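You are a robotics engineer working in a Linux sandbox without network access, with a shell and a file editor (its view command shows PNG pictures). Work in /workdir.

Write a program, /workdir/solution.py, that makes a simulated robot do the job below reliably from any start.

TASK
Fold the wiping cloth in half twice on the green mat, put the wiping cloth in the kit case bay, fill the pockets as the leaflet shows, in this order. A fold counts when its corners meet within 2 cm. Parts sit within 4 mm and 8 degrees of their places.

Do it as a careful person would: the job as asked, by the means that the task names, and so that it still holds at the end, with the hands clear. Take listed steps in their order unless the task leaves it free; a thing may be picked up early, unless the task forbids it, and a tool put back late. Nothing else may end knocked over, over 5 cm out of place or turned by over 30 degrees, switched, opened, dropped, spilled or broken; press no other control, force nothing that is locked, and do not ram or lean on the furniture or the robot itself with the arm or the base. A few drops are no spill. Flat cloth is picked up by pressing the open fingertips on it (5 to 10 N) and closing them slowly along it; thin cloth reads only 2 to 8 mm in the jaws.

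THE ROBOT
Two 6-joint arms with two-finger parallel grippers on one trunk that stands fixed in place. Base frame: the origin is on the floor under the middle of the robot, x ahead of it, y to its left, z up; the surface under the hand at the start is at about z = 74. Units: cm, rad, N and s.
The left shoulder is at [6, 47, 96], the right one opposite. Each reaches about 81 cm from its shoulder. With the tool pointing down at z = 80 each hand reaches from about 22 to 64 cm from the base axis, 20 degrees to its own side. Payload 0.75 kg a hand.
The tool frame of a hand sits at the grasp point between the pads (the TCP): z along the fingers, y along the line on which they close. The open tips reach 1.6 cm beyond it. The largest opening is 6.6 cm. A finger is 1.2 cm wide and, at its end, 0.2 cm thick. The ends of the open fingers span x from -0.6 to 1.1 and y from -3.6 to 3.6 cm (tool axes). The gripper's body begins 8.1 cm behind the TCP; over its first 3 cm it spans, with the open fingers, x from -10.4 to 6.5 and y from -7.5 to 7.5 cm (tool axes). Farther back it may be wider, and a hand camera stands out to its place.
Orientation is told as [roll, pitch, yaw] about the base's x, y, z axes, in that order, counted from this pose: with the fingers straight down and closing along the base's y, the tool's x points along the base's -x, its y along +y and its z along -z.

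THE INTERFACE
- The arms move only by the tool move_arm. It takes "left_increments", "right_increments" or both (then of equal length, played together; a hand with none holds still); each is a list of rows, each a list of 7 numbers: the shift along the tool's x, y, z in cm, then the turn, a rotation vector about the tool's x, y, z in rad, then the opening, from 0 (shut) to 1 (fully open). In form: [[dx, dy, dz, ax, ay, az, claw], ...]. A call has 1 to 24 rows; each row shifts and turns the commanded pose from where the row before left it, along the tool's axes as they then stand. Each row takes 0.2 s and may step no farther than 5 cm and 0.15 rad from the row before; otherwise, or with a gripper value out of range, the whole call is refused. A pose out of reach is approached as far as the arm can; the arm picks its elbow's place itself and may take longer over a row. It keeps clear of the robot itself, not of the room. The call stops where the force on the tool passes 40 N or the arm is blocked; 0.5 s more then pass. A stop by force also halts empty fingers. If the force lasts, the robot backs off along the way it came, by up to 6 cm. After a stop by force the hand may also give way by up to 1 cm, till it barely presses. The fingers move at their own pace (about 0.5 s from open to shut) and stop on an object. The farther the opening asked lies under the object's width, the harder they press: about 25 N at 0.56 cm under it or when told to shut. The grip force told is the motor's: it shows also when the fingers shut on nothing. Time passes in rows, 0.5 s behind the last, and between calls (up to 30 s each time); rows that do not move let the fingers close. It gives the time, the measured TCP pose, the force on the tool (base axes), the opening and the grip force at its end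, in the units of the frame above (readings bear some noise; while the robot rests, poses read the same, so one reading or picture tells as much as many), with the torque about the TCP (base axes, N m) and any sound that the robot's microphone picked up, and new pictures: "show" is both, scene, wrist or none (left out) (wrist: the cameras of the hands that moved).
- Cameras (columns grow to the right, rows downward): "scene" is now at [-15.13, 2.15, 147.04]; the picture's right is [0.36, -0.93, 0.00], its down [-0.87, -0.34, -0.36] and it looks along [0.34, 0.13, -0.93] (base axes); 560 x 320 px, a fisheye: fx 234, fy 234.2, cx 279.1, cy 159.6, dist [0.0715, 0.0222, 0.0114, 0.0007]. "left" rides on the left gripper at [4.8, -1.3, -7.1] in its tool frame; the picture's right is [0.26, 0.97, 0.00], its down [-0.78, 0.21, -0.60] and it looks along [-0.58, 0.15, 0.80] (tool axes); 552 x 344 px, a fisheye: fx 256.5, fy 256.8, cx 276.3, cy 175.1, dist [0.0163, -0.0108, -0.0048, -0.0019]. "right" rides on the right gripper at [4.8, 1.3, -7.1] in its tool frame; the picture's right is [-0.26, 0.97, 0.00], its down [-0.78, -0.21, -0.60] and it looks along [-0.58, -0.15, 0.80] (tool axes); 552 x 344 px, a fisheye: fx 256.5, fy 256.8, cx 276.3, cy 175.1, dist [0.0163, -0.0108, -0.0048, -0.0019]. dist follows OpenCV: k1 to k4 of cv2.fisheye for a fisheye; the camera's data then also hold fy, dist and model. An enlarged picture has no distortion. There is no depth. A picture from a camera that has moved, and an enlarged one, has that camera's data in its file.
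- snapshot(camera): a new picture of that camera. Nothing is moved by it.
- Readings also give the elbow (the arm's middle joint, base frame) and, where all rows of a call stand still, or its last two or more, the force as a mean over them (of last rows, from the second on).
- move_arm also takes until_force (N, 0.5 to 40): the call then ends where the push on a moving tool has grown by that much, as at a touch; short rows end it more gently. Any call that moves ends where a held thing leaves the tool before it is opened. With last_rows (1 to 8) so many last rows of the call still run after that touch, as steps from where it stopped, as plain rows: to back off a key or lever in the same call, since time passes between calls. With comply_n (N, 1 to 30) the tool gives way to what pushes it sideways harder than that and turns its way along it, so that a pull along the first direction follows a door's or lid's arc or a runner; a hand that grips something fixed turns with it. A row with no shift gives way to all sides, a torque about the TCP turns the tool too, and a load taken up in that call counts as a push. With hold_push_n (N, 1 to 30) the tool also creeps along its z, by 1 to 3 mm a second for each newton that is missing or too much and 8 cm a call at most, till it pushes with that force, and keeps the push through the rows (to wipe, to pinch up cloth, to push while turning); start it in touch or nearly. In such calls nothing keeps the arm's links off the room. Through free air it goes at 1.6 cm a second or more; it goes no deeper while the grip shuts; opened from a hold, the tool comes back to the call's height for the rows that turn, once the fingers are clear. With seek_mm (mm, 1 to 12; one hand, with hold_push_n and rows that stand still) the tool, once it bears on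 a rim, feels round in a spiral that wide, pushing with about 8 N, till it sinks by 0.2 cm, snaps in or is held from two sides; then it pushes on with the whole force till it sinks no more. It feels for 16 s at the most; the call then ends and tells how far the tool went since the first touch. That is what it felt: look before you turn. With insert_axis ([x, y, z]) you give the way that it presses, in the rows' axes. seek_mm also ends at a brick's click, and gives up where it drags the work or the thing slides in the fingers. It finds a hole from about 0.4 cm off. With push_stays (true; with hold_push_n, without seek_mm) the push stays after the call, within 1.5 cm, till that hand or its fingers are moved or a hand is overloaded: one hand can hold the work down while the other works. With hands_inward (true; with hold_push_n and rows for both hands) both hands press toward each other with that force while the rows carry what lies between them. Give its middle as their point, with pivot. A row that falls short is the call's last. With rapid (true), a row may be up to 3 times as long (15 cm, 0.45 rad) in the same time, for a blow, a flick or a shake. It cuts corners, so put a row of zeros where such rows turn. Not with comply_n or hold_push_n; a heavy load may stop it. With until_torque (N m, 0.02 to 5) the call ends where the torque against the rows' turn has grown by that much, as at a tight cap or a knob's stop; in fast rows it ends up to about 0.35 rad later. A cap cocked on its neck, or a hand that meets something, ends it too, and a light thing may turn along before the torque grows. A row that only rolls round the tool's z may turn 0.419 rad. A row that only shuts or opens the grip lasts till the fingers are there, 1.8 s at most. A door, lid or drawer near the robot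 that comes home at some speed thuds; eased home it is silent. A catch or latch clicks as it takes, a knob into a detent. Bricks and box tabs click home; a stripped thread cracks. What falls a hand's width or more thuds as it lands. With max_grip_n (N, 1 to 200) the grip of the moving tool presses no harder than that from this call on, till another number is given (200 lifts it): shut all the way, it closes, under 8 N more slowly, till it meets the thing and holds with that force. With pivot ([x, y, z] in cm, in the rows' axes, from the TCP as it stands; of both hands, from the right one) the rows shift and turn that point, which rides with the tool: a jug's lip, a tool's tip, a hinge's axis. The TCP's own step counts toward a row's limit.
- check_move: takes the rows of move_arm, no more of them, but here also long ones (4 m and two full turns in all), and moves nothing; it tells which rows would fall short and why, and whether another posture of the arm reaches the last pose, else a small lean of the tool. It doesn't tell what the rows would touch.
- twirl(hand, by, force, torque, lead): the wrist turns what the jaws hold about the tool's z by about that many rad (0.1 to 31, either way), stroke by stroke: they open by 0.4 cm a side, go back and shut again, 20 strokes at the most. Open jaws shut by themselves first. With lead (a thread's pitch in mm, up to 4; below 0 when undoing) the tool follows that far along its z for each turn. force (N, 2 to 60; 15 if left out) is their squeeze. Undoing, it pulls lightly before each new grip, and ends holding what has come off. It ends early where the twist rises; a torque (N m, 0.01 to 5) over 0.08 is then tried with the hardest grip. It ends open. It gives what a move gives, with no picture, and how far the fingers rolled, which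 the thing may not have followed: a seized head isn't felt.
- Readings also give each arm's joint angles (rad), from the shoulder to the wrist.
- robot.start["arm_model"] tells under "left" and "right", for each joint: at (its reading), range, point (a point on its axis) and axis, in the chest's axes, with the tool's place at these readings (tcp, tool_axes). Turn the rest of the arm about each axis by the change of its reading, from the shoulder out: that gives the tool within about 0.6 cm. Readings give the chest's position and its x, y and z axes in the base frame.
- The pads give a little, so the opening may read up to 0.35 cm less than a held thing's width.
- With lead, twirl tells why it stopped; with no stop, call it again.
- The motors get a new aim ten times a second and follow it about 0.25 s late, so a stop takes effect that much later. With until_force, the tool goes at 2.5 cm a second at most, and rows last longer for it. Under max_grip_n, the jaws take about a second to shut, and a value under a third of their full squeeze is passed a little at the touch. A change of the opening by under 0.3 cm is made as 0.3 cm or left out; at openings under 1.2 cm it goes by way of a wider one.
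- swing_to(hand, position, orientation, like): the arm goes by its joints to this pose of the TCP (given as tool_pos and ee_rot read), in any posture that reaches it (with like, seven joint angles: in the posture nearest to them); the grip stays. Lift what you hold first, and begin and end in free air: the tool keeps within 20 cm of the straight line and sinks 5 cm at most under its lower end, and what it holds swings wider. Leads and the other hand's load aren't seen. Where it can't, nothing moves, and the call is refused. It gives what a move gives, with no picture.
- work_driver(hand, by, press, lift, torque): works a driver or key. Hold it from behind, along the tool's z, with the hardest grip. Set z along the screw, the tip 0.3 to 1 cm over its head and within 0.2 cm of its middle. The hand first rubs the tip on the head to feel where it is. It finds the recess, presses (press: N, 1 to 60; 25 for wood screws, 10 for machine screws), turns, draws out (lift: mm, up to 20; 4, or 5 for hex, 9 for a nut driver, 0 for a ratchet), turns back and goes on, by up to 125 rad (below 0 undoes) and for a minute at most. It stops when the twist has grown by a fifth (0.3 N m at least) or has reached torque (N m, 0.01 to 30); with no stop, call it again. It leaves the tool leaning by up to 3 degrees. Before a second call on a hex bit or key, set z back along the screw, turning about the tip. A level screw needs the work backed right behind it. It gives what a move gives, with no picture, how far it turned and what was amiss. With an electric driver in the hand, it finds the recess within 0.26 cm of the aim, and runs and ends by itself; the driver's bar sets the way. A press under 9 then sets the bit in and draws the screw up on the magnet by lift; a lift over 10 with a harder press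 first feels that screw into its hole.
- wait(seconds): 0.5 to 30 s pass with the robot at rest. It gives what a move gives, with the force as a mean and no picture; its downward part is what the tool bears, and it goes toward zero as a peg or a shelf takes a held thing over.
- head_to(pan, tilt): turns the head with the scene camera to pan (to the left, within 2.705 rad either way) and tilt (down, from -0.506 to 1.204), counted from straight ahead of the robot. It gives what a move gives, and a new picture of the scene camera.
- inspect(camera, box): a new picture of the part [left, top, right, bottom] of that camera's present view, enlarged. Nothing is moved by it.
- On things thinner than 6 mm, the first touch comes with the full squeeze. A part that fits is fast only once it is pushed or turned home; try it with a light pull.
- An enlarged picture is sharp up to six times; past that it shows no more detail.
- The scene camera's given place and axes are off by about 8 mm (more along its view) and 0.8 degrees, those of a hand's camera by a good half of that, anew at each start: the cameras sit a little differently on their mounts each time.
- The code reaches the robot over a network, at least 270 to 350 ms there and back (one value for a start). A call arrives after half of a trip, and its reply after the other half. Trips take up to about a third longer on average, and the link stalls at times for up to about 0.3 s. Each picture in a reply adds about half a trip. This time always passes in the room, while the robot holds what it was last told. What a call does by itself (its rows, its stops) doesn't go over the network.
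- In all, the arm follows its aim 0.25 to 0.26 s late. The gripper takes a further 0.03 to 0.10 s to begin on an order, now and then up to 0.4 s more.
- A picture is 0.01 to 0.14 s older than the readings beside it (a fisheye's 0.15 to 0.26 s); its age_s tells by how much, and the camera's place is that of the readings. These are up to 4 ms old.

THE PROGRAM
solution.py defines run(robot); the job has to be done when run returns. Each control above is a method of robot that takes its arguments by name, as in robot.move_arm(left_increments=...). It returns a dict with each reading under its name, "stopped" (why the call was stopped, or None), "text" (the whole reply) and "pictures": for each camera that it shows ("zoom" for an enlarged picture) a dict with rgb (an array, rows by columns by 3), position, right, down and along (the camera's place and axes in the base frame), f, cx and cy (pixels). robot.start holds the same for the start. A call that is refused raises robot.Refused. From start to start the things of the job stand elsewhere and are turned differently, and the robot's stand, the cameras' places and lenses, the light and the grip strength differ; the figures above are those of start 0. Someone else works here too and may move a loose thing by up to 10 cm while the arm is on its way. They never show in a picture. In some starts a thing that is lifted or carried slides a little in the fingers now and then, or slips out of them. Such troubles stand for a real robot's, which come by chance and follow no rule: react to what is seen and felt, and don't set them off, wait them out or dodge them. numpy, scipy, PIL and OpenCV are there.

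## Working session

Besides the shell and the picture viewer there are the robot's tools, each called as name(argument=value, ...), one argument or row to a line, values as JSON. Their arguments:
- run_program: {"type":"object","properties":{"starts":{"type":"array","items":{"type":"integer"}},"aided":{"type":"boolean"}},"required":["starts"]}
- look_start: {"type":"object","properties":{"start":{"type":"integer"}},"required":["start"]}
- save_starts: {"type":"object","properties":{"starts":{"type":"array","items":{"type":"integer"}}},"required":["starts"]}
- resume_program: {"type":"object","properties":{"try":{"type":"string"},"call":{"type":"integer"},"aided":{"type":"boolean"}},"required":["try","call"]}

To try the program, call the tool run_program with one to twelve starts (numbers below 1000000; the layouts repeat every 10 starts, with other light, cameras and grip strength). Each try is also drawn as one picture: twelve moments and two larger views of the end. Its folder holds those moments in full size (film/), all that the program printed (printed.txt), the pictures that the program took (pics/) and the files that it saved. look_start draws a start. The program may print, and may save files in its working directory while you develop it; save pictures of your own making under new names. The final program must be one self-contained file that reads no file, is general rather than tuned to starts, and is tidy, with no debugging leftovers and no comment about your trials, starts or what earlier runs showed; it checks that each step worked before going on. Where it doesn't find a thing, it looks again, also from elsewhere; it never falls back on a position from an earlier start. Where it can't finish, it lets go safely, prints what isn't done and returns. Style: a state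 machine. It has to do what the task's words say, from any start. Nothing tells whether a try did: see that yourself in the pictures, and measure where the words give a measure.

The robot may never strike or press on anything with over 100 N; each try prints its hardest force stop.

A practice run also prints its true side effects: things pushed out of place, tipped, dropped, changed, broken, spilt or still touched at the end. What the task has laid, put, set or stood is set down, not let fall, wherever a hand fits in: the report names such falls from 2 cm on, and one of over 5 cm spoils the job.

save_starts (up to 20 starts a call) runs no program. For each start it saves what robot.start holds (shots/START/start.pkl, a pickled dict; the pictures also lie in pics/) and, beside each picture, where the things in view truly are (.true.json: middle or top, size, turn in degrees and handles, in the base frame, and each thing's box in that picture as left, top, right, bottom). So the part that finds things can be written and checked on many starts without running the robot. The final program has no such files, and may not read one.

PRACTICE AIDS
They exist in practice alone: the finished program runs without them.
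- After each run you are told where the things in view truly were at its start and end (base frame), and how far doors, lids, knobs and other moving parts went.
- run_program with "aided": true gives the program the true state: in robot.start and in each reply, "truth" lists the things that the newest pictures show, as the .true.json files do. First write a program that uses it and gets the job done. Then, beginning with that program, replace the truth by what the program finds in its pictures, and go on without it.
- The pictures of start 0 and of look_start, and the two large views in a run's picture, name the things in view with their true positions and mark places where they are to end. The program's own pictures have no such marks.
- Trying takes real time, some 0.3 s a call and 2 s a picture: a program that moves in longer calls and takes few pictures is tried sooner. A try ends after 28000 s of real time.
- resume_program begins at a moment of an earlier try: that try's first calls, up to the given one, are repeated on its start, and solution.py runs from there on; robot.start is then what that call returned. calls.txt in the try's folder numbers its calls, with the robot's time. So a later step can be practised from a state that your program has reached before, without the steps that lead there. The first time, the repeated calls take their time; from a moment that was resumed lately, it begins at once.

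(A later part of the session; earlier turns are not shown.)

View /workdir/view/a.png

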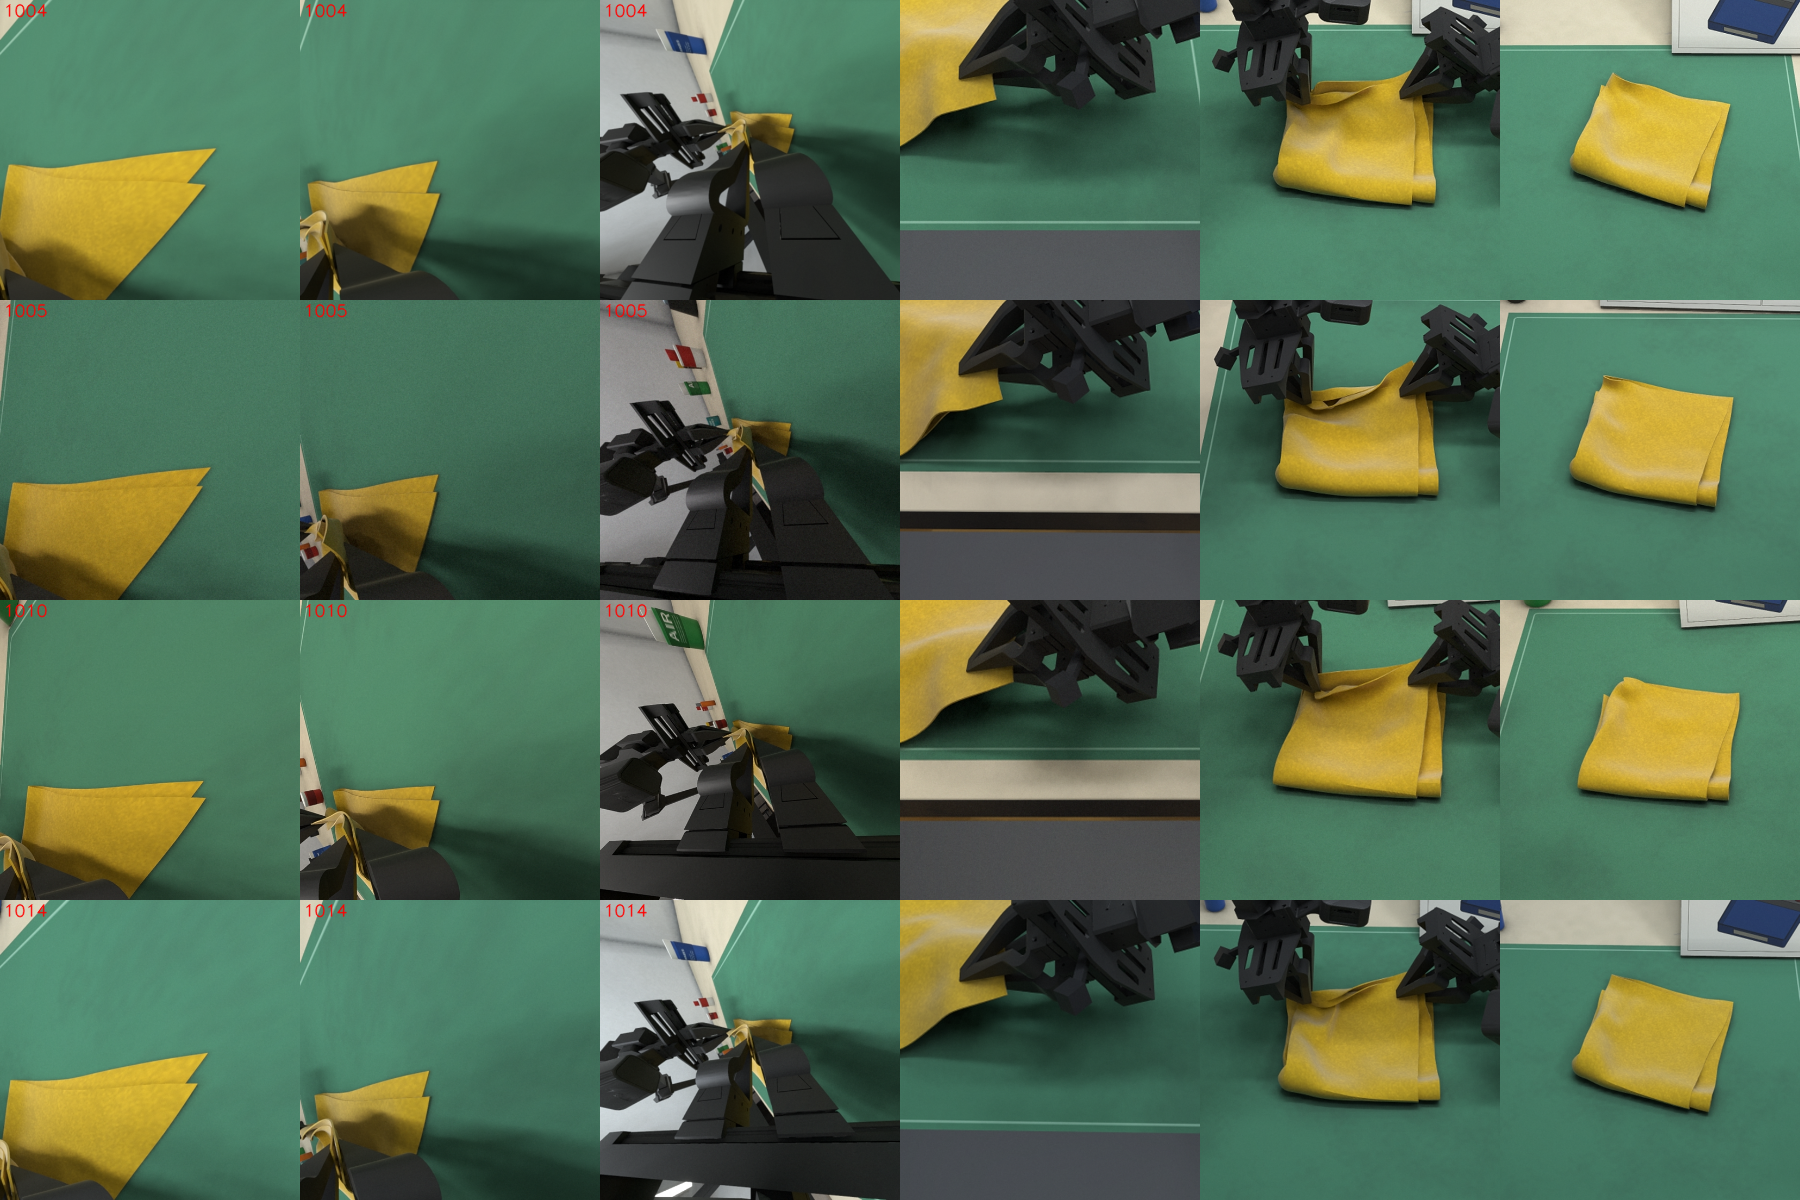

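```bash
cd /workdir; wc -l src/*; cat src/40_cloth.py
```

```text
   145 src/10_geom.py
   217 src/20_arm.py
   164 src/30_mat.py
   459 src/40_cloth.py
   372 src/50_parts.py
   137 src/60_grips.py
   338 src/70_moves.py
   273 src/80_job.py
  2105 total


# ---------------------------------------------------------------- seeing the cloth

class Cloth:
    """The cloth's outline as the scene camera, or an arm's, shows it."""

    STEP = 0.15

    def __init__(self, rig, centre, span, height=0.2, width=None, yaw=0.0, arm=None):
        view = rig.zoom(rectangle(at(centre, TABLE), yaw, span, width or span), arm)
        grid = level_grid(at(centre, TABLE + height), yaw, span, width or span, self.STEP)
        mask = sample(yellow_mask(view).astype(np.float32), view.project(grid)) > 0.5
        labels, _ = ndimage.label(ndimage.binary_opening(mask, iterations=2))
        areas = np.bincount(labels.ravel()) * self.STEP ** 2
        self.points = grid[(labels > 0) & (areas[labels] >= min(25, areas[1:].max(initial=0)))] * [1, 1, 0]
        self.area = len(self.points) * self.STEP ** 2
        require(self.area > 3, "the cloth is not in view")
        middle, sides, angle = cv2.minAreaRect(self.points[:, :2].astype(np.float32))
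        self.centre = at(middle, 0)
        self.length, self.width = max(sides), min(sides)
        self.yaw = np.radians(angle) + (np.pi / 2 if sides[1] > sides[0] else 0)

    @property
    def folds(self):
        """How often the cloth is folded in half, by its outline; None for any other shape."""
        if self.area < 0.65 * self.length * self.width:
            return None
        if self.width > 26:
            return 0
        if 13 < self.width < 22:
            return 1 if self.length > 26 else 2
        return None

    def axis(self, direction):
        """The direction along the cloth's sides that is nearest to this one."""
        return toward(heading(direction) + wrap(self.yaw - heading(direction), np.pi / 2))

    def corner(self, direction):
        return self.points[np.argmax(self.points @ direction)]

    def edge(self, point, direction):
        """Where the line through this point leaves the cloth in this direction."""
        offsets = self.points - point
        reaches = offsets[abs(offsets @ left_of(direction)) < 0.6] @ direction
        require(len(reaches), "the cloth's edge is not in view")
        return point + direction * reaches.max()

    def square(self):
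        """The middle of the flat cloth's corners, the direction of its sides that run ahead, and their length."""
        diagonal = self.axis(AHEAD) + left_of(self.axis(AHEAD))
        corners = np.array([self.corner(rz(-quarter * np.pi / 2) @ diagonal) for quarter in range(4)])
        middle = corners.mean(0)
        return middle, unit(unit(corners[:2] - corners[2:]).sum(0)), norm(corners - middle).mean() * np.sqrt(2)


# ---------------------------------------------------------------- touching and gripping cloth

def parked(arm):
    """The pose in which the hand is out of the scene camera's way to the mat."""
    return arm.upright([34, 33 * arm.side, 98], -0.9 * arm.side)


def park(rig, arms):
    rig.move({arm: [parked(arm)] for arm in arms})


def withdraw(rig, arms):
    rig.move({arm: [arm.reaching(at(arm.tip + [1, 4 * arm.side, 0], 90), arm.pose.R)] for arm in arms})
    park(rig, arms)


def downward(arms):
    """The option that makes the hands press straight down, however they lean."""
    return dict(insert_axis=[float(v) for v in unit(sum(arm.aim.T @ -UP for arm in arms))])


def across(arm, tips, closing, least=0.0):
    """The tool's turn with a level closing line, leaned inward about that line as far as the reach needs."""
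    inward = left_of(closing) * -np.sign(left_of(closing)[1]) * arm.side
    R = rz(heading(inward)) @ TOOL_DOWN
    return tilt(inward, arm.lean_for([tip + UP * height for tip in tips for height in (0, 5)], R, inward, least)) @ R


def flat_hand(tip, inward, roll, gap, most=1.05):
    """The pose that lies as flat as the table lets it, with the lower fingertip (or the shut tips) at this point."""
    body = np.array([[x, y, -8.1 - TIP] for x in (-10.4, 6.5) for y in (-7.5, 7.5)])
    for lean in np.arange(most, 0, -0.02):
        R = tilt(inward, lean) @ rz(heading(-left_of(inward)) + roll) @ TOOL_DOWN
        middle = tip + R[:, 1] * np.sign(R[2, 1]) * gap / 2
        if (middle + body @ R.T)[:, 2].min() > TABLE + 0.9:
            break
    return tipped(middle, R)


def press_on(rig, goals, opening, force, plumb=True, **options):
    """Lowers the fingertips onto the cloth and presses them on it. Returns the options that keep up the push."""
    for height, step in ((6, 3.0), (2.2, 2.0), (1.2, 0.5), (0.4, 0.4)):
        rig.move({arm: [raised(goal, height)] for arm, goal in goals.items()}, step, still=1, opening=opening)
    push = dict(hold_push_n=force, **(downward(goals) if plumb else {}))
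    rig.grip(goals, [opening] * 8, **push, **options)
    return push


def closing_gaps(opening):
    return [*np.linspace(opening, 1.3, int((opening - 1.3) / 0.45) + 1), 0.0, 0.0, 0.0]


def pinch(rig, plans):
    """Presses the open fingers on the cloth and closes them along it, by each arm's (pose, opening) steps."""
    opening = next(iter(plans.values()))[0][1]
    push = press_on(rig, {arm: plan[0][0] for arm, plan in plans.items()}, opening, 7)
    for _ in range(4):
        if rig.follow(plans, may_stop=True, **push):
            break
        plans = {arm: plan[min(sum(gap > arm.gap for _, gap in plan[1:]), len(plan) - 3):]
                 for arm, plan in plans.items()}
    require(all(arm.holds for arm in plans), "the fingers caught no cloth")


def face_pinch_plan(spot, R, opening=4.4):
    """Steps in which both fingers gather the cloth between them."""
    return [(tipped(at(spot, TABLE + 0.15 + 0.5 * abs(R[2, 0])), R), gap) for gap in closing_gaps(opening)]


def edge_pinch_plan(edge, inward, R, opening=4.8):
    """Steps in which one finger stays on the cloth while the other sweeps its edge in along the mat."""
    pinned = at(edge, TABLE) + inward * (opening - 0.9)
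    plan = []
    for gap in closing_gaps(opening):
        angle = min(np.arcsin(0.15 / max(gap, 1.3)), 0.1)
        height = (max(gap, 0.5) / 2 + 0.2) * np.sin(angle) + 0.5 * abs(R[2, 0])
        plan.append((tipped(pinned - inward * gap / 2 * np.cos(angle) + UP * height, tilt(inward, angle) @ R), gap))
    return plan


def let_go(rig, shifts, openings):
    """Opens the fingers step by step, each hand shifting by half of its opening along its direction."""
    rig.play({arm: [(direction * step / 2, STILL, opening) for step, opening in zip(np.diff([0, *openings]), openings)]
              for arm, direction in shifts.items()}, may_stop=True)


def hold_down(rig, spot, along):
    """Presses the left hand's shut fingertips on the cloth and keeps them pressed."""
    R = across(rig.left, [at(spot + along * way, TABLE) for way in (0, 3)], along, 0.7)
    pin = tipped(at(spot, TABLE + 0.5), R)
    rig.move({rig.left: [Pose(pin.p + LEFT * 6 + UP * 9, R)]}, opening=0)
    press_on(rig, {rig.left: pin}, 0.0, 4, push_stays=True)


def push_pin(rig, shift):
    """Slides the left fingertips, and the cloth under them."""
    count = int(norm(shift) / 0.4) + 1
    rig.play({rig.left: [(shift / count, STILL, 0.0)] * count + [(STILL, STILL, 0.0)]},
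             hold_push_n=4, push_stays=True, **downward([rig.left]))


def lift_pin(rig):
    pin = rig.left.pose
    rig.move({rig.left: [raised(pin, 6), Pose(pin.p + UP * 11 + LEFT * 6, pin.R)]}, step=1.5)


def abandon_cloth(rig):
    """Lowers what the hands hold of the cloth, lets go of it and takes the hands away."""
    holding = [arm for arm in rig.arms if arm.holds]
    if holding:
        rig.move({arm: [raised(arm.pose, min(0, TABLE + 5.5 - arm.tip[2]))] for arm in holding}, 1.5, may_stop=True)
        let_go(rig, {arm: STILL for arm in holding}, (1.5, 3, 3))
    for arm in rig.arms:
        pose = arm.pose
        if arm.tip[2] < SAFE_HEIGHT:
            rig.move({arm: [Pose(pose.p - pose.R[:, 2] * 5 + UP * height, pose.R) for height in (2, 11)]}, 1.5,
                     may_stop=True)
        rig.move({arm: arm.swing(parked(arm))}, may_stop=True)


# ---------------------------------------------------------------- the first fold

def fold_by_hanging(rig, cloth, line):
    """Lifts the cloth by the middle of its sides, so that its halves hang together, and lays it down so.

    It ends with its middle at this y and its spine toward the robot."""
    centre, ahead, length = cloth.square()
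    offsets = {arm: left_of(ahead) * arm.side * (length / 2 - 1.9) for arm in rig.arms}
    offsets[rig.right] += ahead * 0.25
    turns = {arm: tilt(-ahead, 0.01) @ across(arm, [at(centre + offsets[arm] + ahead, TABLE)], ahead)
             for arm in rig.arms}

    def pose(arm, point, height, squared, lean):
        square = rz(-heading(ahead) * squared)
        return arm.reaching(at(point + square @ offsets[arm] * 0.99, TABLE + height),
                            tilt(AHEAD, lean) @ square @ turns[arm])

    def go(*stations, **options):
        rig.move({arm: [pose(arm, *station) for station in stations] for arm in rig.arms}, **options)
        require(all(arm.holds for arm in rig.arms), "the cloth slipped from the fingers")

    pinch(rig, {arm: face_pinch_plan(centre + offsets[arm], turns[arm]) for arm in rig.arms})
    go((centre, 7, 0, 0), step=1.5, still=1)
    probe(rig, 'lift1', centre, 40)  # dev
    drop = length / 2 - 1.7
    begin = np.array([55.0, line, 0])
    go((centre, drop + 4, 0, 0), step=2)
    go(*[(centre + (begin - centre) * t, drop + 4, t, 0) for t in (0.25, 0.5, 0.75, 1)], step=2, still=3)
    laying = ((4, drop + 0.5, 0), (8, drop - 2.4, 0.08), (drop / 2 + 6, drop / 2, 0.28), (drop + 4, 2.6, 0.4),
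              (drop + 6, 1.1, 0.4))
    go(*[(begin - AHEAD * back, height, 1, lean) for back, height, lean in laying], step=1.2, still=1)
    probe(rig, 'laid1', begin - AHEAD * 14, 40)  # dev
    let_go(rig, {arm: -AHEAD for arm in rig.arms}, (1.5, 3.0, 4.6, 4.6))
    rig.move({arm: [raised(arm.pose, 10)] for arm in rig.arms}, step=1.2)
    withdraw(rig, rig.arms)


def slide_strip(rig, cloth, spine, goal):
    """Slides the strip under a shut fingertip of each hand, keeping it taut, till its spine faces left."""
    along = -left_of(spine)
    angle = -heading(along) * 1.06
    stretch = 0.04 + max(0, 31 - cloth.length) / 24
    steps = np.linspace(0, 1, int(max(abs(angle) * 12, norm(goal - cloth.centre)) / 1.2) + 5)
    plans = {}
    for arm in rig.arms:
        hold = arm.side * (along * 12 - spine * 2 * min(1, -angle))
        tips = [at(cloth.centre + (goal - cloth.centre) * t + rz(angle * t) @ hold * (1 + stretch * min(1, 4 * t)),
                   TABLE + 0.3) for t in steps]
        out = toward(arm.bearing(tips[-1]))
        turns = [rz(heading(out) + angle * (t - 1) - 0.8) @ TOOL_DOWN for t in steps]
        lean = arm.lean_for(tips, turns[-1], out)
        plans[arm] = [(tipped(tip, tilt(out, max(lean * t, arm.lean_for([tip], R, out))) @ R), 0.0)
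                      for t, tip, R in zip(steps, tips, turns)]
        plans[arm] += plans[arm][-1:]
    rig.follow(plans, **press_on(rig, {arm: plan[0][0] for arm, plan in plans.items()}, 0.0, 4, plumb=False))
    rig.move({arm: [raised(arm.pose, 10)] for arm in rig.arms}, step=2)
    withdraw(rig, rig.arms)


# ---------------------------------------------------------------- the second fold

def find_mouth(rig, edge, along):
    """Where the right hand's camera sees farthest in under the arched edge, over a finger's width, and how far."""
    step = 0.1
    centre = at(edge + left_of(along) * 2, TABLE)
    view = rig.zoom(rectangle(centre, heading(along), 7, 7), rig.right)
    grid = level_grid(centre, heading(along), 6, 6, step)
    clear = sample(ndimage.gaussian_filter(view.rgb[..., 1] - view.rgb[..., 0], 2), view.project(grid)) > 0
    depths = np.cumprod(clear, 1).sum(1) * step - 1
    depths = ndimage.uniform_filter1d(ndimage.minimum_filter1d(depths, 11), 5)
    best = np.argmax(depths)
    return edge + along * (best * step - 3), depths[best]


def raise_arch(rig, corner, along, pose):
    """Pushes the corner along the open edge, against the right fingertip, till both layers arch up.

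    pose(point, height) gives the flat right hand. Returns the arch's mouth."""
    left, right = rig.arms
    inward, stop = left_of(along), corner + along * 12.3
    hold_down(rig, corner + along * 2 + inward * 4.5, along)
    rig.move({right: [tipped(at(corner + along * 7.5 - inward * 10, 90), tilt(inward, 0.75) @ TOOL_DOWN),
                      pose(stop - inward * 3, 8)]}, opening=FLAT_OPENING)
    press_on(rig, {right: pose(stop + inward * 2.2)}, FLAT_OPENING, 3, push_stays=True)
    for way in (1.3, 1.1):
        push_pin(rig, along * way)
    probe(rig, 'arch', corner + along * 8, 24)  # dev
    for inset, height in ((2.2, 4.5), (-1.8, 3.0), (-1.8, 2.2)):
        rig.move({right: [pose(stop + inward * inset, height)]}, 1.5, still=1)
    for _ in range(4):
        mouth, depth = find_mouth(rig, corner + along * ((left.tip - corner) @ along + 3.3), along)
        tell(rig, 'mouth%d' % _); note('MOUTH', np.round([(rig.left.tip - corner) @ along - 2, (mouth - rig.left.tip) @ along, depth], 1))  # dev
        if depth > 1.1:
            return mouth
        push_pin(rig, along * 0.6)
    raise Trouble("the cloth's lower layer does not lift")


def slip_under(rig, pose, direction, way, opening):
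    """Lowers a fingertip of the right hand onto the mat, at this pose, and slides it along the mat."""
    arm = rig.right
    for height, step in ((2.0, 2.0), (1.2, 0.5), (0.3, 0.4)):
        rig.move({arm: [raised(pose, height)]}, step, still=1)
    down = dict(hold_push_n=3, **downward([arm]))
    rig.grip([arm], [opening] * 6, **down)
    begin = arm.tip
    for _ in range(3):
        ways = [*np.arange(min((arm.tip - begin) @ direction, way), way, 0.45), way, way]
        if rig.follow({arm: [(Pose(pose.p + direction * each, pose.R), opening) for each in ways]}, may_stop=True,
                      **down):
            return
    raise Trouble("the finger does not slip under the cloth")


def grip_corner(rig, corner, along, depth=3.3):
    """Slips a finger of the right hand under both layers of the open edge, runs it to the corner and shuts."""
    left, right = rig.arms
    inward, opening = left_of(along), FLAT_OPENING
    pose = lambda point, height=0.2, gap=opening: flat_hand(at(point, TABLE + height), inward, 0.0, gap)
    mouth = raise_arch(rig, corner, along, pose)
    slip_under(rig, pose(mouth - inward * 1.8), inward, depth + 1.8, opening)
    probe(rig, 'under', mouth, 20)  # dev
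    rig.play({right: [(UP * 0.6, STILL, opening)] * 3, left: [(-along * 0.3, STILL, 0.0)] * 3})
    lift_pin(rig)
    hold_down(rig, mouth + along * 5 + inward * 3, along)
    goal = corner + along * 4.2 + inward * depth
    rig.move({right: [pose(goal + along, 1.2)]}, step=0.6, still=1)
    rig.move({right: [pose(goal, 1.2)]}, step=0.4, still=2)
    rig.follow({right: [(pose(goal, 1.8 - 0.6 * gap / opening, gap), gap) for gap in closing_gaps(opening)]},
               may_stop=True)
    flap(rig, 'shut', goal)  # dev
    require(right.gap > 0.185, "the right hand does not hold both layers")
    lift_pin(rig)
    park(rig, [left])
    rig.move({right: [Pose(right.pose.p + UP * 4 + along + inward * 0.7, right.pose.R)]}, step=1, still=2)
    rig.move({right: [Pose(right.pose.p - UP * 2.5 - along - inward * 0.7, right.pose.R)]}, step=1, still=1)
    require(right.holds, "the cloth slipped from the fingers")


def held_corner(rig):
    """How far short of the place for the held corner, and how far inward of it, the right fingertips must let go."""
    arm = rig.right
    beside, behind = (each.ravel() for each in np.meshgrid(np.arange(0.5, 7, 0.05), np.arange(-0.5, 6.5, 0.05)))
    points = arm.tip + np.c_[beside, np.full_like(beside, -0.5), -behind] @ arm.pose.R.T
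    view = rig.zoom(points)
    cloth = sample(ndimage.binary_opening(yellow_mask(view), iterations=2).astype(np.float32), view.project(points))
    best = np.argmax((beside + behind) * (cloth > 0.5))
    require(1 < beside[best] < 6.5 and 1 < behind[best] < 6, "the right hand does not hold the cloth by its corner")
    return beside[best] - 0.45, 0.9 * behind[best] + 0.8


def far_corner(rig, near, ahead):
    """The strip's far corner under the right hand: its end by that hand's camera, its side by the scene camera."""
    aside, yaw = left_of(ahead), heading(ahead)
    corner = Cloth(rig, near, 9, yaw=yaw, arm=rig.right).corner(ahead - aside)
    side = Cloth(rig, near - ahead * 7, 5, width=11, yaw=yaw).corner(-aside)
    return corner + aside * ((side - corner) @ aside)


def fold_by_turning(rig, cloth, hem=3.7, spine_inset=1.8, top=10.7, turned_over=2.98):
    """Turns the strip's near half over like a page. Its open side is on the right."""
    left, right = rig.arms
    ahead = cloth.axis(AHEAD)
    aside = left_of(ahead)
    corner = cloth.corner(-ahead - aside)
    width, length = (cloth.corner(aside - ahead) - corner) @ aside, (cloth.corner(ahead - aside) - corner) @ ahead
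    grip_corner(rig, corner, ahead)
    holds = {right: held_corner(rig), left: (hem, width - spine_inset)}
    note('holds', holds[right])  # dev
    seen = Cloth(rig, cloth.centre, 40)
    tell(rig, 'held')  # dev
    edge = seen.edge(seen.corner(aside - ahead) - aside * spine_inset + ahead * 2, -ahead)
    R = across(left, [at(edge, TABLE)], ahead, 0.3)
    pinch(rig, {left: edge_pinch_plan(edge, ahead, R)})
    rig.move({left: [raised(left.pose, 5)], right: [raised(right.pose, 4)]}, step=1.5, still=1)
    flap(rig, 'lift2', corner + aside * 8, 26)  # dev

    def go(target, *stations, **options):
        """Takes the held corners through stations (way short of the far corner, height, roll of the right hand)."""
        require(left.holds and right.holds, "the cloth slipped from the fingers")
        paths = {left: [], right: []}
        for back, height, roll in stations:
            tips = {arm: target - ahead * (along + back) + aside * inset for arm, (along, inset) in holds.items()}
            paths[left].append(left.reaching(at(tips[left], TABLE + max(height, 1.8)), R))
            paths[right].append(flat_hand(at(tips[right], TABLE + height), aside, -roll, 0.0, 1.15))
        rig.move(paths, **options)

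    target = corner + ahead * (55 - 0.4 * cloth.centre[1] - corner[0])
    go(target, (length - 2 * max(holds[right][0], 3) - 6.5, top * 0.8, 0.8), (length / 2, top, 1.3), step=1.5, still=2)
    holds[left] = (hem, holds[right][1] + (left.tip - right.tip) @ aside - 0.2)
    target = Cloth(rig, target + ahead * 3 + aside * 6, 14, width=22, yaw=heading(ahead)).corner(ahead - aside)
    tell(rig, 'aim')  # dev
    go(target, (12, top - 0.4, 1.7), (9, top * 0.8, 2.1), (5, 5.8, 2.7), step=1.5, still=2)
    for back, height, step in ((1.6, 4.4, 1.0), (-0.2, 3.4, 0.6), (0, 1.8, 0.5)):
        target = far_corner(rig, target, ahead)
        C = tell(rig, 'late%d' % (height - 2)); note('late', (target - C[[0, 3]].mean(0))[:2], 'aimed', ((right.tip - target) @ rz(heading(ahead)))[:2] + np.array(holds[right]) * [1, -1])  # dev
        go(target, (back, height, turned_over), step=step, still=3)
    flap(rig, 'laid2', target - ahead * 8 + aside * 8, 28)  # dev
    let_go(rig, {left: STILL}, (1.5, 2.8, 2.8))
    pose = left.pose
    rig.move({left: [Pose(pose.p + ahead * 0.7 + UP * 4, pose.R),
                     Pose(pose.p + ahead * 1.5 + aside * 3 + UP * 10, pose.R)]}, step=1.2)
    tip = right.tip
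    rig.follow({right: [(flat_hand(tip, aside, -turned_over, gap, 1.15), gap) for gap in (0.0, 1.5, 2.2, 3.0, 3.0)]},
               may_stop=True)
    pose = right.pose
    rig.move({right: [Pose(pose.p - aside * 4.5 + UP, pose.R), Pose(pose.p - aside * 7 + UP * 9, pose.R @ rz(-0.4))]},
             step=1.0)
    rig.move({right: [right.upright([42, -25, 96], -1.5)]})
    withdraw(rig, rig.arms)


# ---------------------------------------------------------------- into the bay

def twist(rig, arm, centre, goal, angle, height=0.7):
    """Turns and shifts the folded cloth under the open fingertips of an upright hand."""
    def within_reach(point):
        out = at(point - arm.shoulder, 0)
        return at(point - unit(out) * max(0, norm(out) - 57.5), TABLE + height)

    begin = within_reach(centre)
    end = within_reach(goal + rz(angle) @ (begin - centre))
    steps = np.linspace(0, 1, int(max(abs(angle) / 0.1, norm(end - begin))) + 3)
    plan = [(tipped(begin + (end - begin) * t, rz(arm.bearing(end) + angle * (t - 0.5)) @ TOOL_DOWN), FULL_GAP)
            for t in [*steps, 1]]
    rig.move({arm: arm.swing(raised(plan[0][0], 12))}, opening=FULL_GAP)
    rig.follow({arm: plan}, **press_on(rig, {arm: plan[0][0]}, FULL_GAP, 5, plumb=False))
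    rig.move({arm: [raised(arm.pose, 10)]}, step=2)
    rig.move({arm: arm.swing(parked(arm))})


def shovel(rig, edge, out, depth=2.25):
    """Slips a finger of the right hand under the cloth's spine, while the left hand holds it down, and shuts."""
    left, right = rig.arms
    R = rz(heading(left_of(out))) @ TOOL_DOWN

    def pose(inside, height, lean=1.05, gap=FULL_GAP):
        lower = out * np.cos(lean) - UP * np.sin(lean)
        return tipped(at(edge - out * inside, TABLE + height) - lower * (gap / 2 + 0.2), tilt(-out, lean) @ R)

    hold_down(rig, edge - out * (depth + 4.4), AHEAD)
    rig.move({right: [right.reaching(at(edge + out * 10, 90), tilt(-out, 0.65) @ R), pose(-2, 8)]}, opening=FULL_GAP)
    slip_under(rig, pose(-1.5, 0), -out, depth + 1.5, FULL_GAP)
    probe(rig, 'under3', edge, 20)  # dev
    plan = []
    for gap in closing_gaps(FULL_GAP):
        shut = 1 - gap / FULL_GAP
        plan.append((pose(depth + 0.55 * max(0, 3.2 - max(gap, 0.5)), 0.66 * shut, 1.05 - 0.25 * shut, gap), gap))
    rig.follow({right: plan}, may_stop=True)
    probe(rig, 'shut3', edge, 20); note('gap', right.gap)  # dev
    require(right.gap > 0.3, "the right hand does not hold all four layers")
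    lift_pin(rig)
    park(rig, [left])


def draw_into_bay(rig, cloth, bay):
    """Takes the folded cloth by its spine and draws it over the case's rim, so that it never hangs."""
    arm, entry = rig.right, bay.entry
    out = cloth.axis(entry)
    shovel(rig, cloth.edge(cloth.centre, out), out)
    wall, rim = bay.centre - entry * bay.to_wall, bay.centre - entry * bay.to_edge
    end = bay.centre + entry * 4.5

    def pose(point, height, lean=0.7, lead=entry):
        return arm.reaching(at(point, TABLE + height), tilt(-lead, lean) @ rz(heading(left_of(lead))) @ TOOL_DOWN)

    def go(*stations, step=1.2):
        rig.move({arm: [pose(*station) for station in stations]}, step, still=1)
        require(arm.holds, "the cloth slipped from the fingers")

    go((arm.tip + out, 4, 0.78, out), step=1.0)
    probe(rig, 'lift3', arm.tip - out * 4, 30)  # dev
    go((wall - entry * 12.4, 6.5), (wall - entry * 4.4, 9))
    rig.settle({arm: pose(wall - entry * 4.4, 9)}, 0.5)
    probe(rig, 'rim3', wall - entry * 8, 36)  # dev
    go((rim + entry * 3, 9), (rim + entry * 7, 7))
    probe(rig, 'half3', rim, 36)  # dev
    go((end - entry * 3, 4.3, 0.35), (end, 3.0, 0.35))
    probe(rig, 'in3', bay.centre, 36)  # dev
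    go((end, 1.7, 0.35), step=1.0)
    let_go(rig, {arm: STILL}, (1.8, 2.8, 2.8))
    rig.move({arm: [pose(end + entry * 1.8, height, 0.35) for height in (6, 14)]}, step=1.2)
    rest(rig, arm)
```

```bash
cd /workdir; cat src/20_arm.py; cat dev/c1.py; cat dev/base.py; cat dev/build.sh
```

```text
# ---------------------------------------------------------------- arms

class Arm:
    """Kinematics of one arm, and the error between its readings and its true pose."""

    UPPER, FORE, HAND = np.array([6.0, 0.0, 30.0]), 30.0, 19.97
    # Spread of the error: camera shift and turn on its mount, then the six joints' offsets.
    SPREAD = np.array([0.5] * 3 + [0.008] * 3 + [0.02] * 3 + [0.04] * 3)
    # Joint ranges, with the wrist kept bent away from its singular posture.
    LOW, HIGH = np.array([-3.0, -1.8, 0.05, -2.2, 0.2, -2.9]), np.array([3.0, 1.25, 3.0, 2.2, 2.15, 2.9])

    def __init__(self, name, start):
        self.name = name
        self.side = 1 if name == "left" else -1
        self.shoulder = np.array([6.0, 47.0 * self.side, 96.0])
        self.error = np.zeros(12)
        self.rise = 0.0
        self.update(start)
        self.aim = self.read.R
        self.opening = FULL_GAP if self.gap > FULL_GAP - 0.3 else self.gap
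        self.whole = View(start["pictures"][name])
        camera = self.whole.told
        self.mount = Pose(self.read.R.T @ (camera.p - self.read.p), self.read.R.T @ camera.R)

    def update(self, reply):
        value = lambda key: np.array(reply[f"{self.name}_{key}"], float)
        self.read = Pose(value("tool_pos"), Rotation.from_euler("xyz", value("ee_rot")).as_matrix() @ TOOL_DOWN)
        self.gap, self.squeeze = float(value("finger_gap")), float(value("grip_force"))
        self.force, self.torque = value("force"), value("torque")
        self.angles = value("joint angles")

    def forward(self, q):
        upper = rz(q[0]) @ ry(q[1])
        fore = upper @ ry(q[2])
        tool = fore @ rz(q[3]) @ ry(q[4]) @ rz(q[5])
        return Pose(self.shoulder + upper @ self.UPPER + fore[:, 2] * self.FORE + tool[:, 2] * self.HAND, tool)

    def inverse(self, pose):
        wrist = pose.p - pose.R[:, 2] * self.HAND - self.shoulder
        upper, offset = norm(self.UPPER), np.arctan2(self.UPPER[0], self.UPPER[2])
        bend = np.arccos(np.clip((wrist @ wrist - upper ** 2 - self.FORE ** 2) / (2 * upper * self.FORE), -1, 1))
        lean = np.arctan2(norm(wrist[:2]), wrist[2]) - np.arctan2(self.FORE * np.sin(bend),
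                                                                  upper + self.FORE * np.cos(bend))
        m = (rz(heading(wrist)) @ ry(lean + bend)).T @ pose.R
        return np.array([heading(wrist), lean - offset, bend + offset, np.arctan2(m[1, 2], m[0, 2]),
                         np.arccos(np.clip(m[2, 2], -1, 1)), np.arctan2(m[2, 1], -m[2, 0])])

    def true_of(self, read):
        pose = self.forward(self.inverse(read) + self.error[6:])
        return Pose(pose.p + UP * self.rise, pose.R)

    def reading_of(self, pose):
        """The reading that the arm gives when it truly is at this pose."""
        read = pose
        for _ in range(3):
            true, model = self.true_of(read), self.forward(self.inverse(read))
            read = Pose(pose.p - true.p + model.p, pose.R @ true.R.T @ model.R)
        return read

    @property
    def pose(self):
        return self.true_of(self.read)

    def tool_in(self, view):
        """The true pose of the tool when its camera took this view."""
        R = view.told.R @ self.mount.R.T
        return self.true_of(Pose(view.told.p - R @ self.mount.p, R))

    def camera_at(self, tool):
        return Pose(tool.p + tool.R @ (self.mount.p + self.error[:3]), tool.R @ turn(self.error[3:6]) @ self.mount.R)

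    def bearing(self, point):
        return heading(point - self.shoulder)

    @property
    def tip(self):
        pose = self.pose
        return pose.p + pose.R[:, 2] * TIP

    @property
    def holds(self):
        return self.opening == 0 and self.gap > 0.1

    def reaches(self, pose, stoop=1.17):
        return norm(pose.p - pose.R[:, 2] * self.HAND - self.shoulder) < 59.3 and self.inverse(pose)[1] < stoop

    def margin(self, pose):
        """How far, in rad, the joints are from their limits at this pose."""
        q = self.inverse(pose)
        return min((q - self.LOW).min(), (self.HIGH - q).min()) if self.reaches(pose, self.HIGH[1]) else -1.0

    def swing(self, goal):
        """Poses that lead to the goal with the joints turning evenly."""
        begin, end = self.inverse(self.pose), self.inverse(goal)
        return [self.forward(q) for q in np.linspace(begin, end, int(abs(end - begin).max() / 0.12) + 2)[1:]]

    def lean_for(self, tips, R, direction, least=0.0):
        """The least lean toward this direction with which the fingertips reach all these points."""
        for lean in np.arange(least, 1.2, 0.02):
            if all(self.reaches(tipped(tip, tilt(direction, lean) @ R)) for tip in tips):
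                return lean
        raise Trouble(f"the {self.name} hand cannot reach {np.round(tips[0])}")

    def reaching(self, tip, R):
        """The pose with the fingertips at this point, leaned outward from R as far as the reach needs."""
        out, closing = toward(self.bearing(tip)), unit(at(R[:, 1], 0))
        direction = unit(out - 0.5 * closing * (out @ closing))
        return tipped(tip, tilt(direction, self.lean_for([tip], R, direction)) @ R)

    def upright(self, point, yaw, least=0.0):
        """The pose at this point with the tool turned by yaw and pointing down as nearly as it can."""
        point, R = np.asarray(point, float), rz(yaw) @ TOOL_DOWN
        out = toward(self.bearing(point))
        return Pose(point, tilt(out, self.lean_for([point - UP * TIP], R, out, least)) @ R)


class Rig:
    """The robot: moves in the work frame and corrected pictures."""

    def __init__(self, robot):
        self.robot = robot
        self.left, self.right = self.arms = [Arm(name, robot.start) for name in ("left", "right")]
        self.scene_error = np.zeros(6)
        self.scene, self.pan = View(robot.start["pictures"]["scene"]), None

    def call(self, name, **arguments):
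        reply = getattr(self.robot, name)(**arguments)
        if "left_tool_pos" in reply:
            for arm in self.arms:
                arm.update(reply)
        return reply

    def play(self, rows, may_stop=False, **options):
        """Runs rows that are given in the base frame as (shift, turn, opening). True if none was stopped."""
        count = max(len(each) for each in rows.values())
        for first in range(0, count, 24):
            increments, aims = {}, {}
            for arm, each in rows.items():
                each = each + [(STILL, STILL, each[-1][2])] * (count - len(each))
                R, out = arm.aim, []
                for shift, spin, opening in each[first:first + 24]:
                    out.append([float(v) for v in (*(R.T @ shift), *(R.T @ spin), opening / FULL_GAP)])
                    R = turn(spin) @ R
                increments[arm.name + "_increments"], aims[arm] = out, (R, opening)
            reply = self.call("move_arm", **increments, **options)
            for arm, (R, opening) in aims.items():
                short = reply["stopped"] or f"{arm.name} hand out of reach" in reply["text"]
                arm.aim, arm.opening = arm.read.R if short else R, opening
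            if reply["stopped"]:
                require(may_stop, reply["stopped"])
                return False
        return True

    def move(self, paths, step=4.0, still=0, opening=None, **options):
        """Takes each arm through its poses, in step, starting from where it is measured to be."""
        rows = {arm: [] for arm in paths}
        last = {arm: arm.read for arm in paths}
        gaps = {arm: arm.opening if opening is None else opening for arm in paths}
        for index in range(max(len(path) for path in paths.values())):
            legs = {}
            for arm, path in paths.items():
                goal = arm.reading_of(path[min(index, len(path) - 1)])
                legs[arm], last[arm] = (goal.p - last[arm].p, turn_of(goal.R @ last[arm].R.T)), goal
            count = int(max(max(norm(shift) / step, norm(spin) / 0.14) for shift, spin in legs.values())) + 1
            for arm, (shift, spin) in legs.items():
                rows[arm] += [(shift / count, spin / count, gaps[arm])] * count
        for arm in paths:
            rows[arm] += [(STILL, STILL, gaps[arm])] * still
        return self.play(rows, **options)

    def settle(self, goals, tolerance=0.15, tries=3):
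        """Corrects the arms until they rest at their goals."""
        for _ in range(tries):
            off = {arm: [goal] for arm, goal in goals.items()
                   if norm(goal.p - arm.pose.p) > tolerance
                   or norm(turn_of(goal.R @ arm.pose.R.T)) > tolerance / 15}
            if off:
                self.move(off, still=2)

    def follow(self, plans, **options):
        """Plays each arm's (pose, opening) steps as they stand, from wherever it is."""
        rows = {}
        for arm, plan in plans.items():
            reads = [arm.reading_of(pose) for pose, _ in plan]
            rows[arm] = [(b.p - a.p, turn_of(b.R @ a.R.T), opening)
                         for a, b, (_, opening) in zip(reads, reads[1:], plan[1:])]
        return self.play(rows, **options)

    def grip(self, arms, openings, **options):
        """Steps the fingers through these openings while the arms stand still."""
        return self.play({arm: [(STILL, STILL, gap) for gap in openings] for arm in arms}, **options)

    def corrected(self, view, arm=None):
        if arm:
            return view.placed(arm.camera_at(arm.tool_in(view)))
        p, R = view.told
        return view.placed(Pose(p + R @ self.scene_error[:3], R @ turn(self.scene_error[3:])))

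    def snapshot(self, arm=None):
        name = arm.name if arm else "scene"
        return self.corrected(View(self.call("snapshot", camera=name)["pictures"][name]), arm)

    def aim_head(self, pan):
        if pan != self.pan:
            self.scene, self.pan = View(self.call("head_to", pan=pan, tilt=HEAD_TILT)["pictures"]["scene"]), pan

    def zoom(self, points, arm=None):
        """An enlarged picture of these points, from the scene camera or from an arm's."""
        whole = arm.whole.placed(arm.camera_at(arm.pose)) if arm else self.corrected(self.scene)
        pixels = whole.project(points)
        size = np.array(whole.rgb.shape[1::-1]) - 1
        low = np.clip(pixels.min(0), 0, size - 40)
        high = np.clip(pixels.max(0), low + 40, size)
        reply = self.call("inspect", camera=arm.name if arm else "scene", box=[int(v) for v in (*low, *high)])
        return self.corrected(View(reply["pictures"]["zoom"]), arm)
def main(robot):
    Job(robot).run()
OPT=dict(left=.3,right=.3,depth=2.25,hem=3.7)
NAMES=[p.name for p in kit_parts()]
STATE={}
def calibrated(rig,mat,ag,ag2):
    note('mat',mat*[1,1,57.3],round(ag,2),round(ag2,2),'rise',round(rig.left.rise,2),'dq',*[np.degrees(a.error[6:]) for a in rig.arms])
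    pickle.dump((mat,rig.scene_error,[(a.error,a.rise) for a in rig.arms]),open('cal.pkl','wb'))
def spread(C):
    D=norm(C[:,None]-C[None])
    return 'pairs %s diag %s max %.1f'%(np.array([D[0,3],D[1,2],D[0,1],D[2,3]]).round(1),np.array([D[0,2],D[1,3]]).round(1),D.max())
def tell(rig,tag):
    t=TRUTH.get('wiping cloth')
    if not t: note('##',len(rig.robot.log),tag); return np.zeros((4,3))
    C=np.array(t['own_corners']); note('##',len(rig.robot.log),tag,t['own_corners'],t['lies_open'],t['top_z'],spread(C)); return C
def probe(rig,tag,c,w=40):
    if OPT.get('quiet'): return np.zeros((4,3))
    rig.zoom(rectangle(at(c,75),0,w,w)); return tell(rig,tag)
def flap(rig,tag,c,w=20):
    C=probe(rig,tag,c,w); note('FLAP',tag,*((C[[1,2]]-rig.right.tip)@rig.right.pose.R),rig.right.gap,rig.left.gap)
def rel(C,yaw=0): return ((C-at(C.mean(0),74))@rz(yaw)).round(1).tolist()
def assessed(job):
    c=job.cloth; t=job.tries
    tag='twisted' if t['turn packet',] else 'fold2' if t['second fold',] else 'turned' if t['align strip',] else 'fold1' if t['first fold',] else 'start'
    C=tell(job.rig,tag); s='seen %s %.1f %.1f %.2f yaw %.2f'%(c.centre[:2],c.length,c.width,c.area/c.length/c.width,heading(c.axis(AHEAD)))
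    if tag in('fold1','turned'): note('MISS1',(C[3]-C[0])[:2].round(1),(C[2]-C[1])[:2].round(1),s)
    elif tag=='fold2': note('MISS2',rel(C),spread(C),'off',(C[[1,2]].mean(0)-C[[0,3]].mean(0)).round(1),s)
    elif tag=='twisted': note('MISST',rel(C,heading(job.case.bay().entry)),spread(C),s)
    else: note(s)
def stowed(job,c):
    C=tell(job.rig,'bay'); B=job.case.bay(); note('MISS3',rel(C,heading(B.entry)),spread(C),'seen',(c.centre-B.centre)@rz(heading(B.entry)),round(c.length,1),round(c.width,1),'case',job.case.pose.p-job.case.home.p)
def mark(rig,tag,part=None,*a):
    k=NAMES.index(part.name) if part else ''
    note('##',len(rig.robot.log),'%s%s'%(tag,k),*[round(x,2) if isinstance(x,float) else x for x in a])
def keep(rig,**k):
    STATE[len(rig.robot.log)]={a:tuple(b) for a,b in k.items()}; pickle.dump(STATE,open('state.pkl','wb'))
def seated(job,part):
    if TRUTH: job.rig.zoom(rectangle(job.case.mouth(part),0,10,10),job.rig.right); t=TRUTH[part.name]; mark(job.rig,'done',part,t['centre'],t['tilt'],t['foot_top_z'],'case',TRUTH['kit case']['centre'],TRUTH['kit case']['yaw'])
#!/bin/bash
cd /workdir; cat src/[1-8]*.py dev/spy.py "$@" > solution.py; python3 -m py_compile solution.py && echo built
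```

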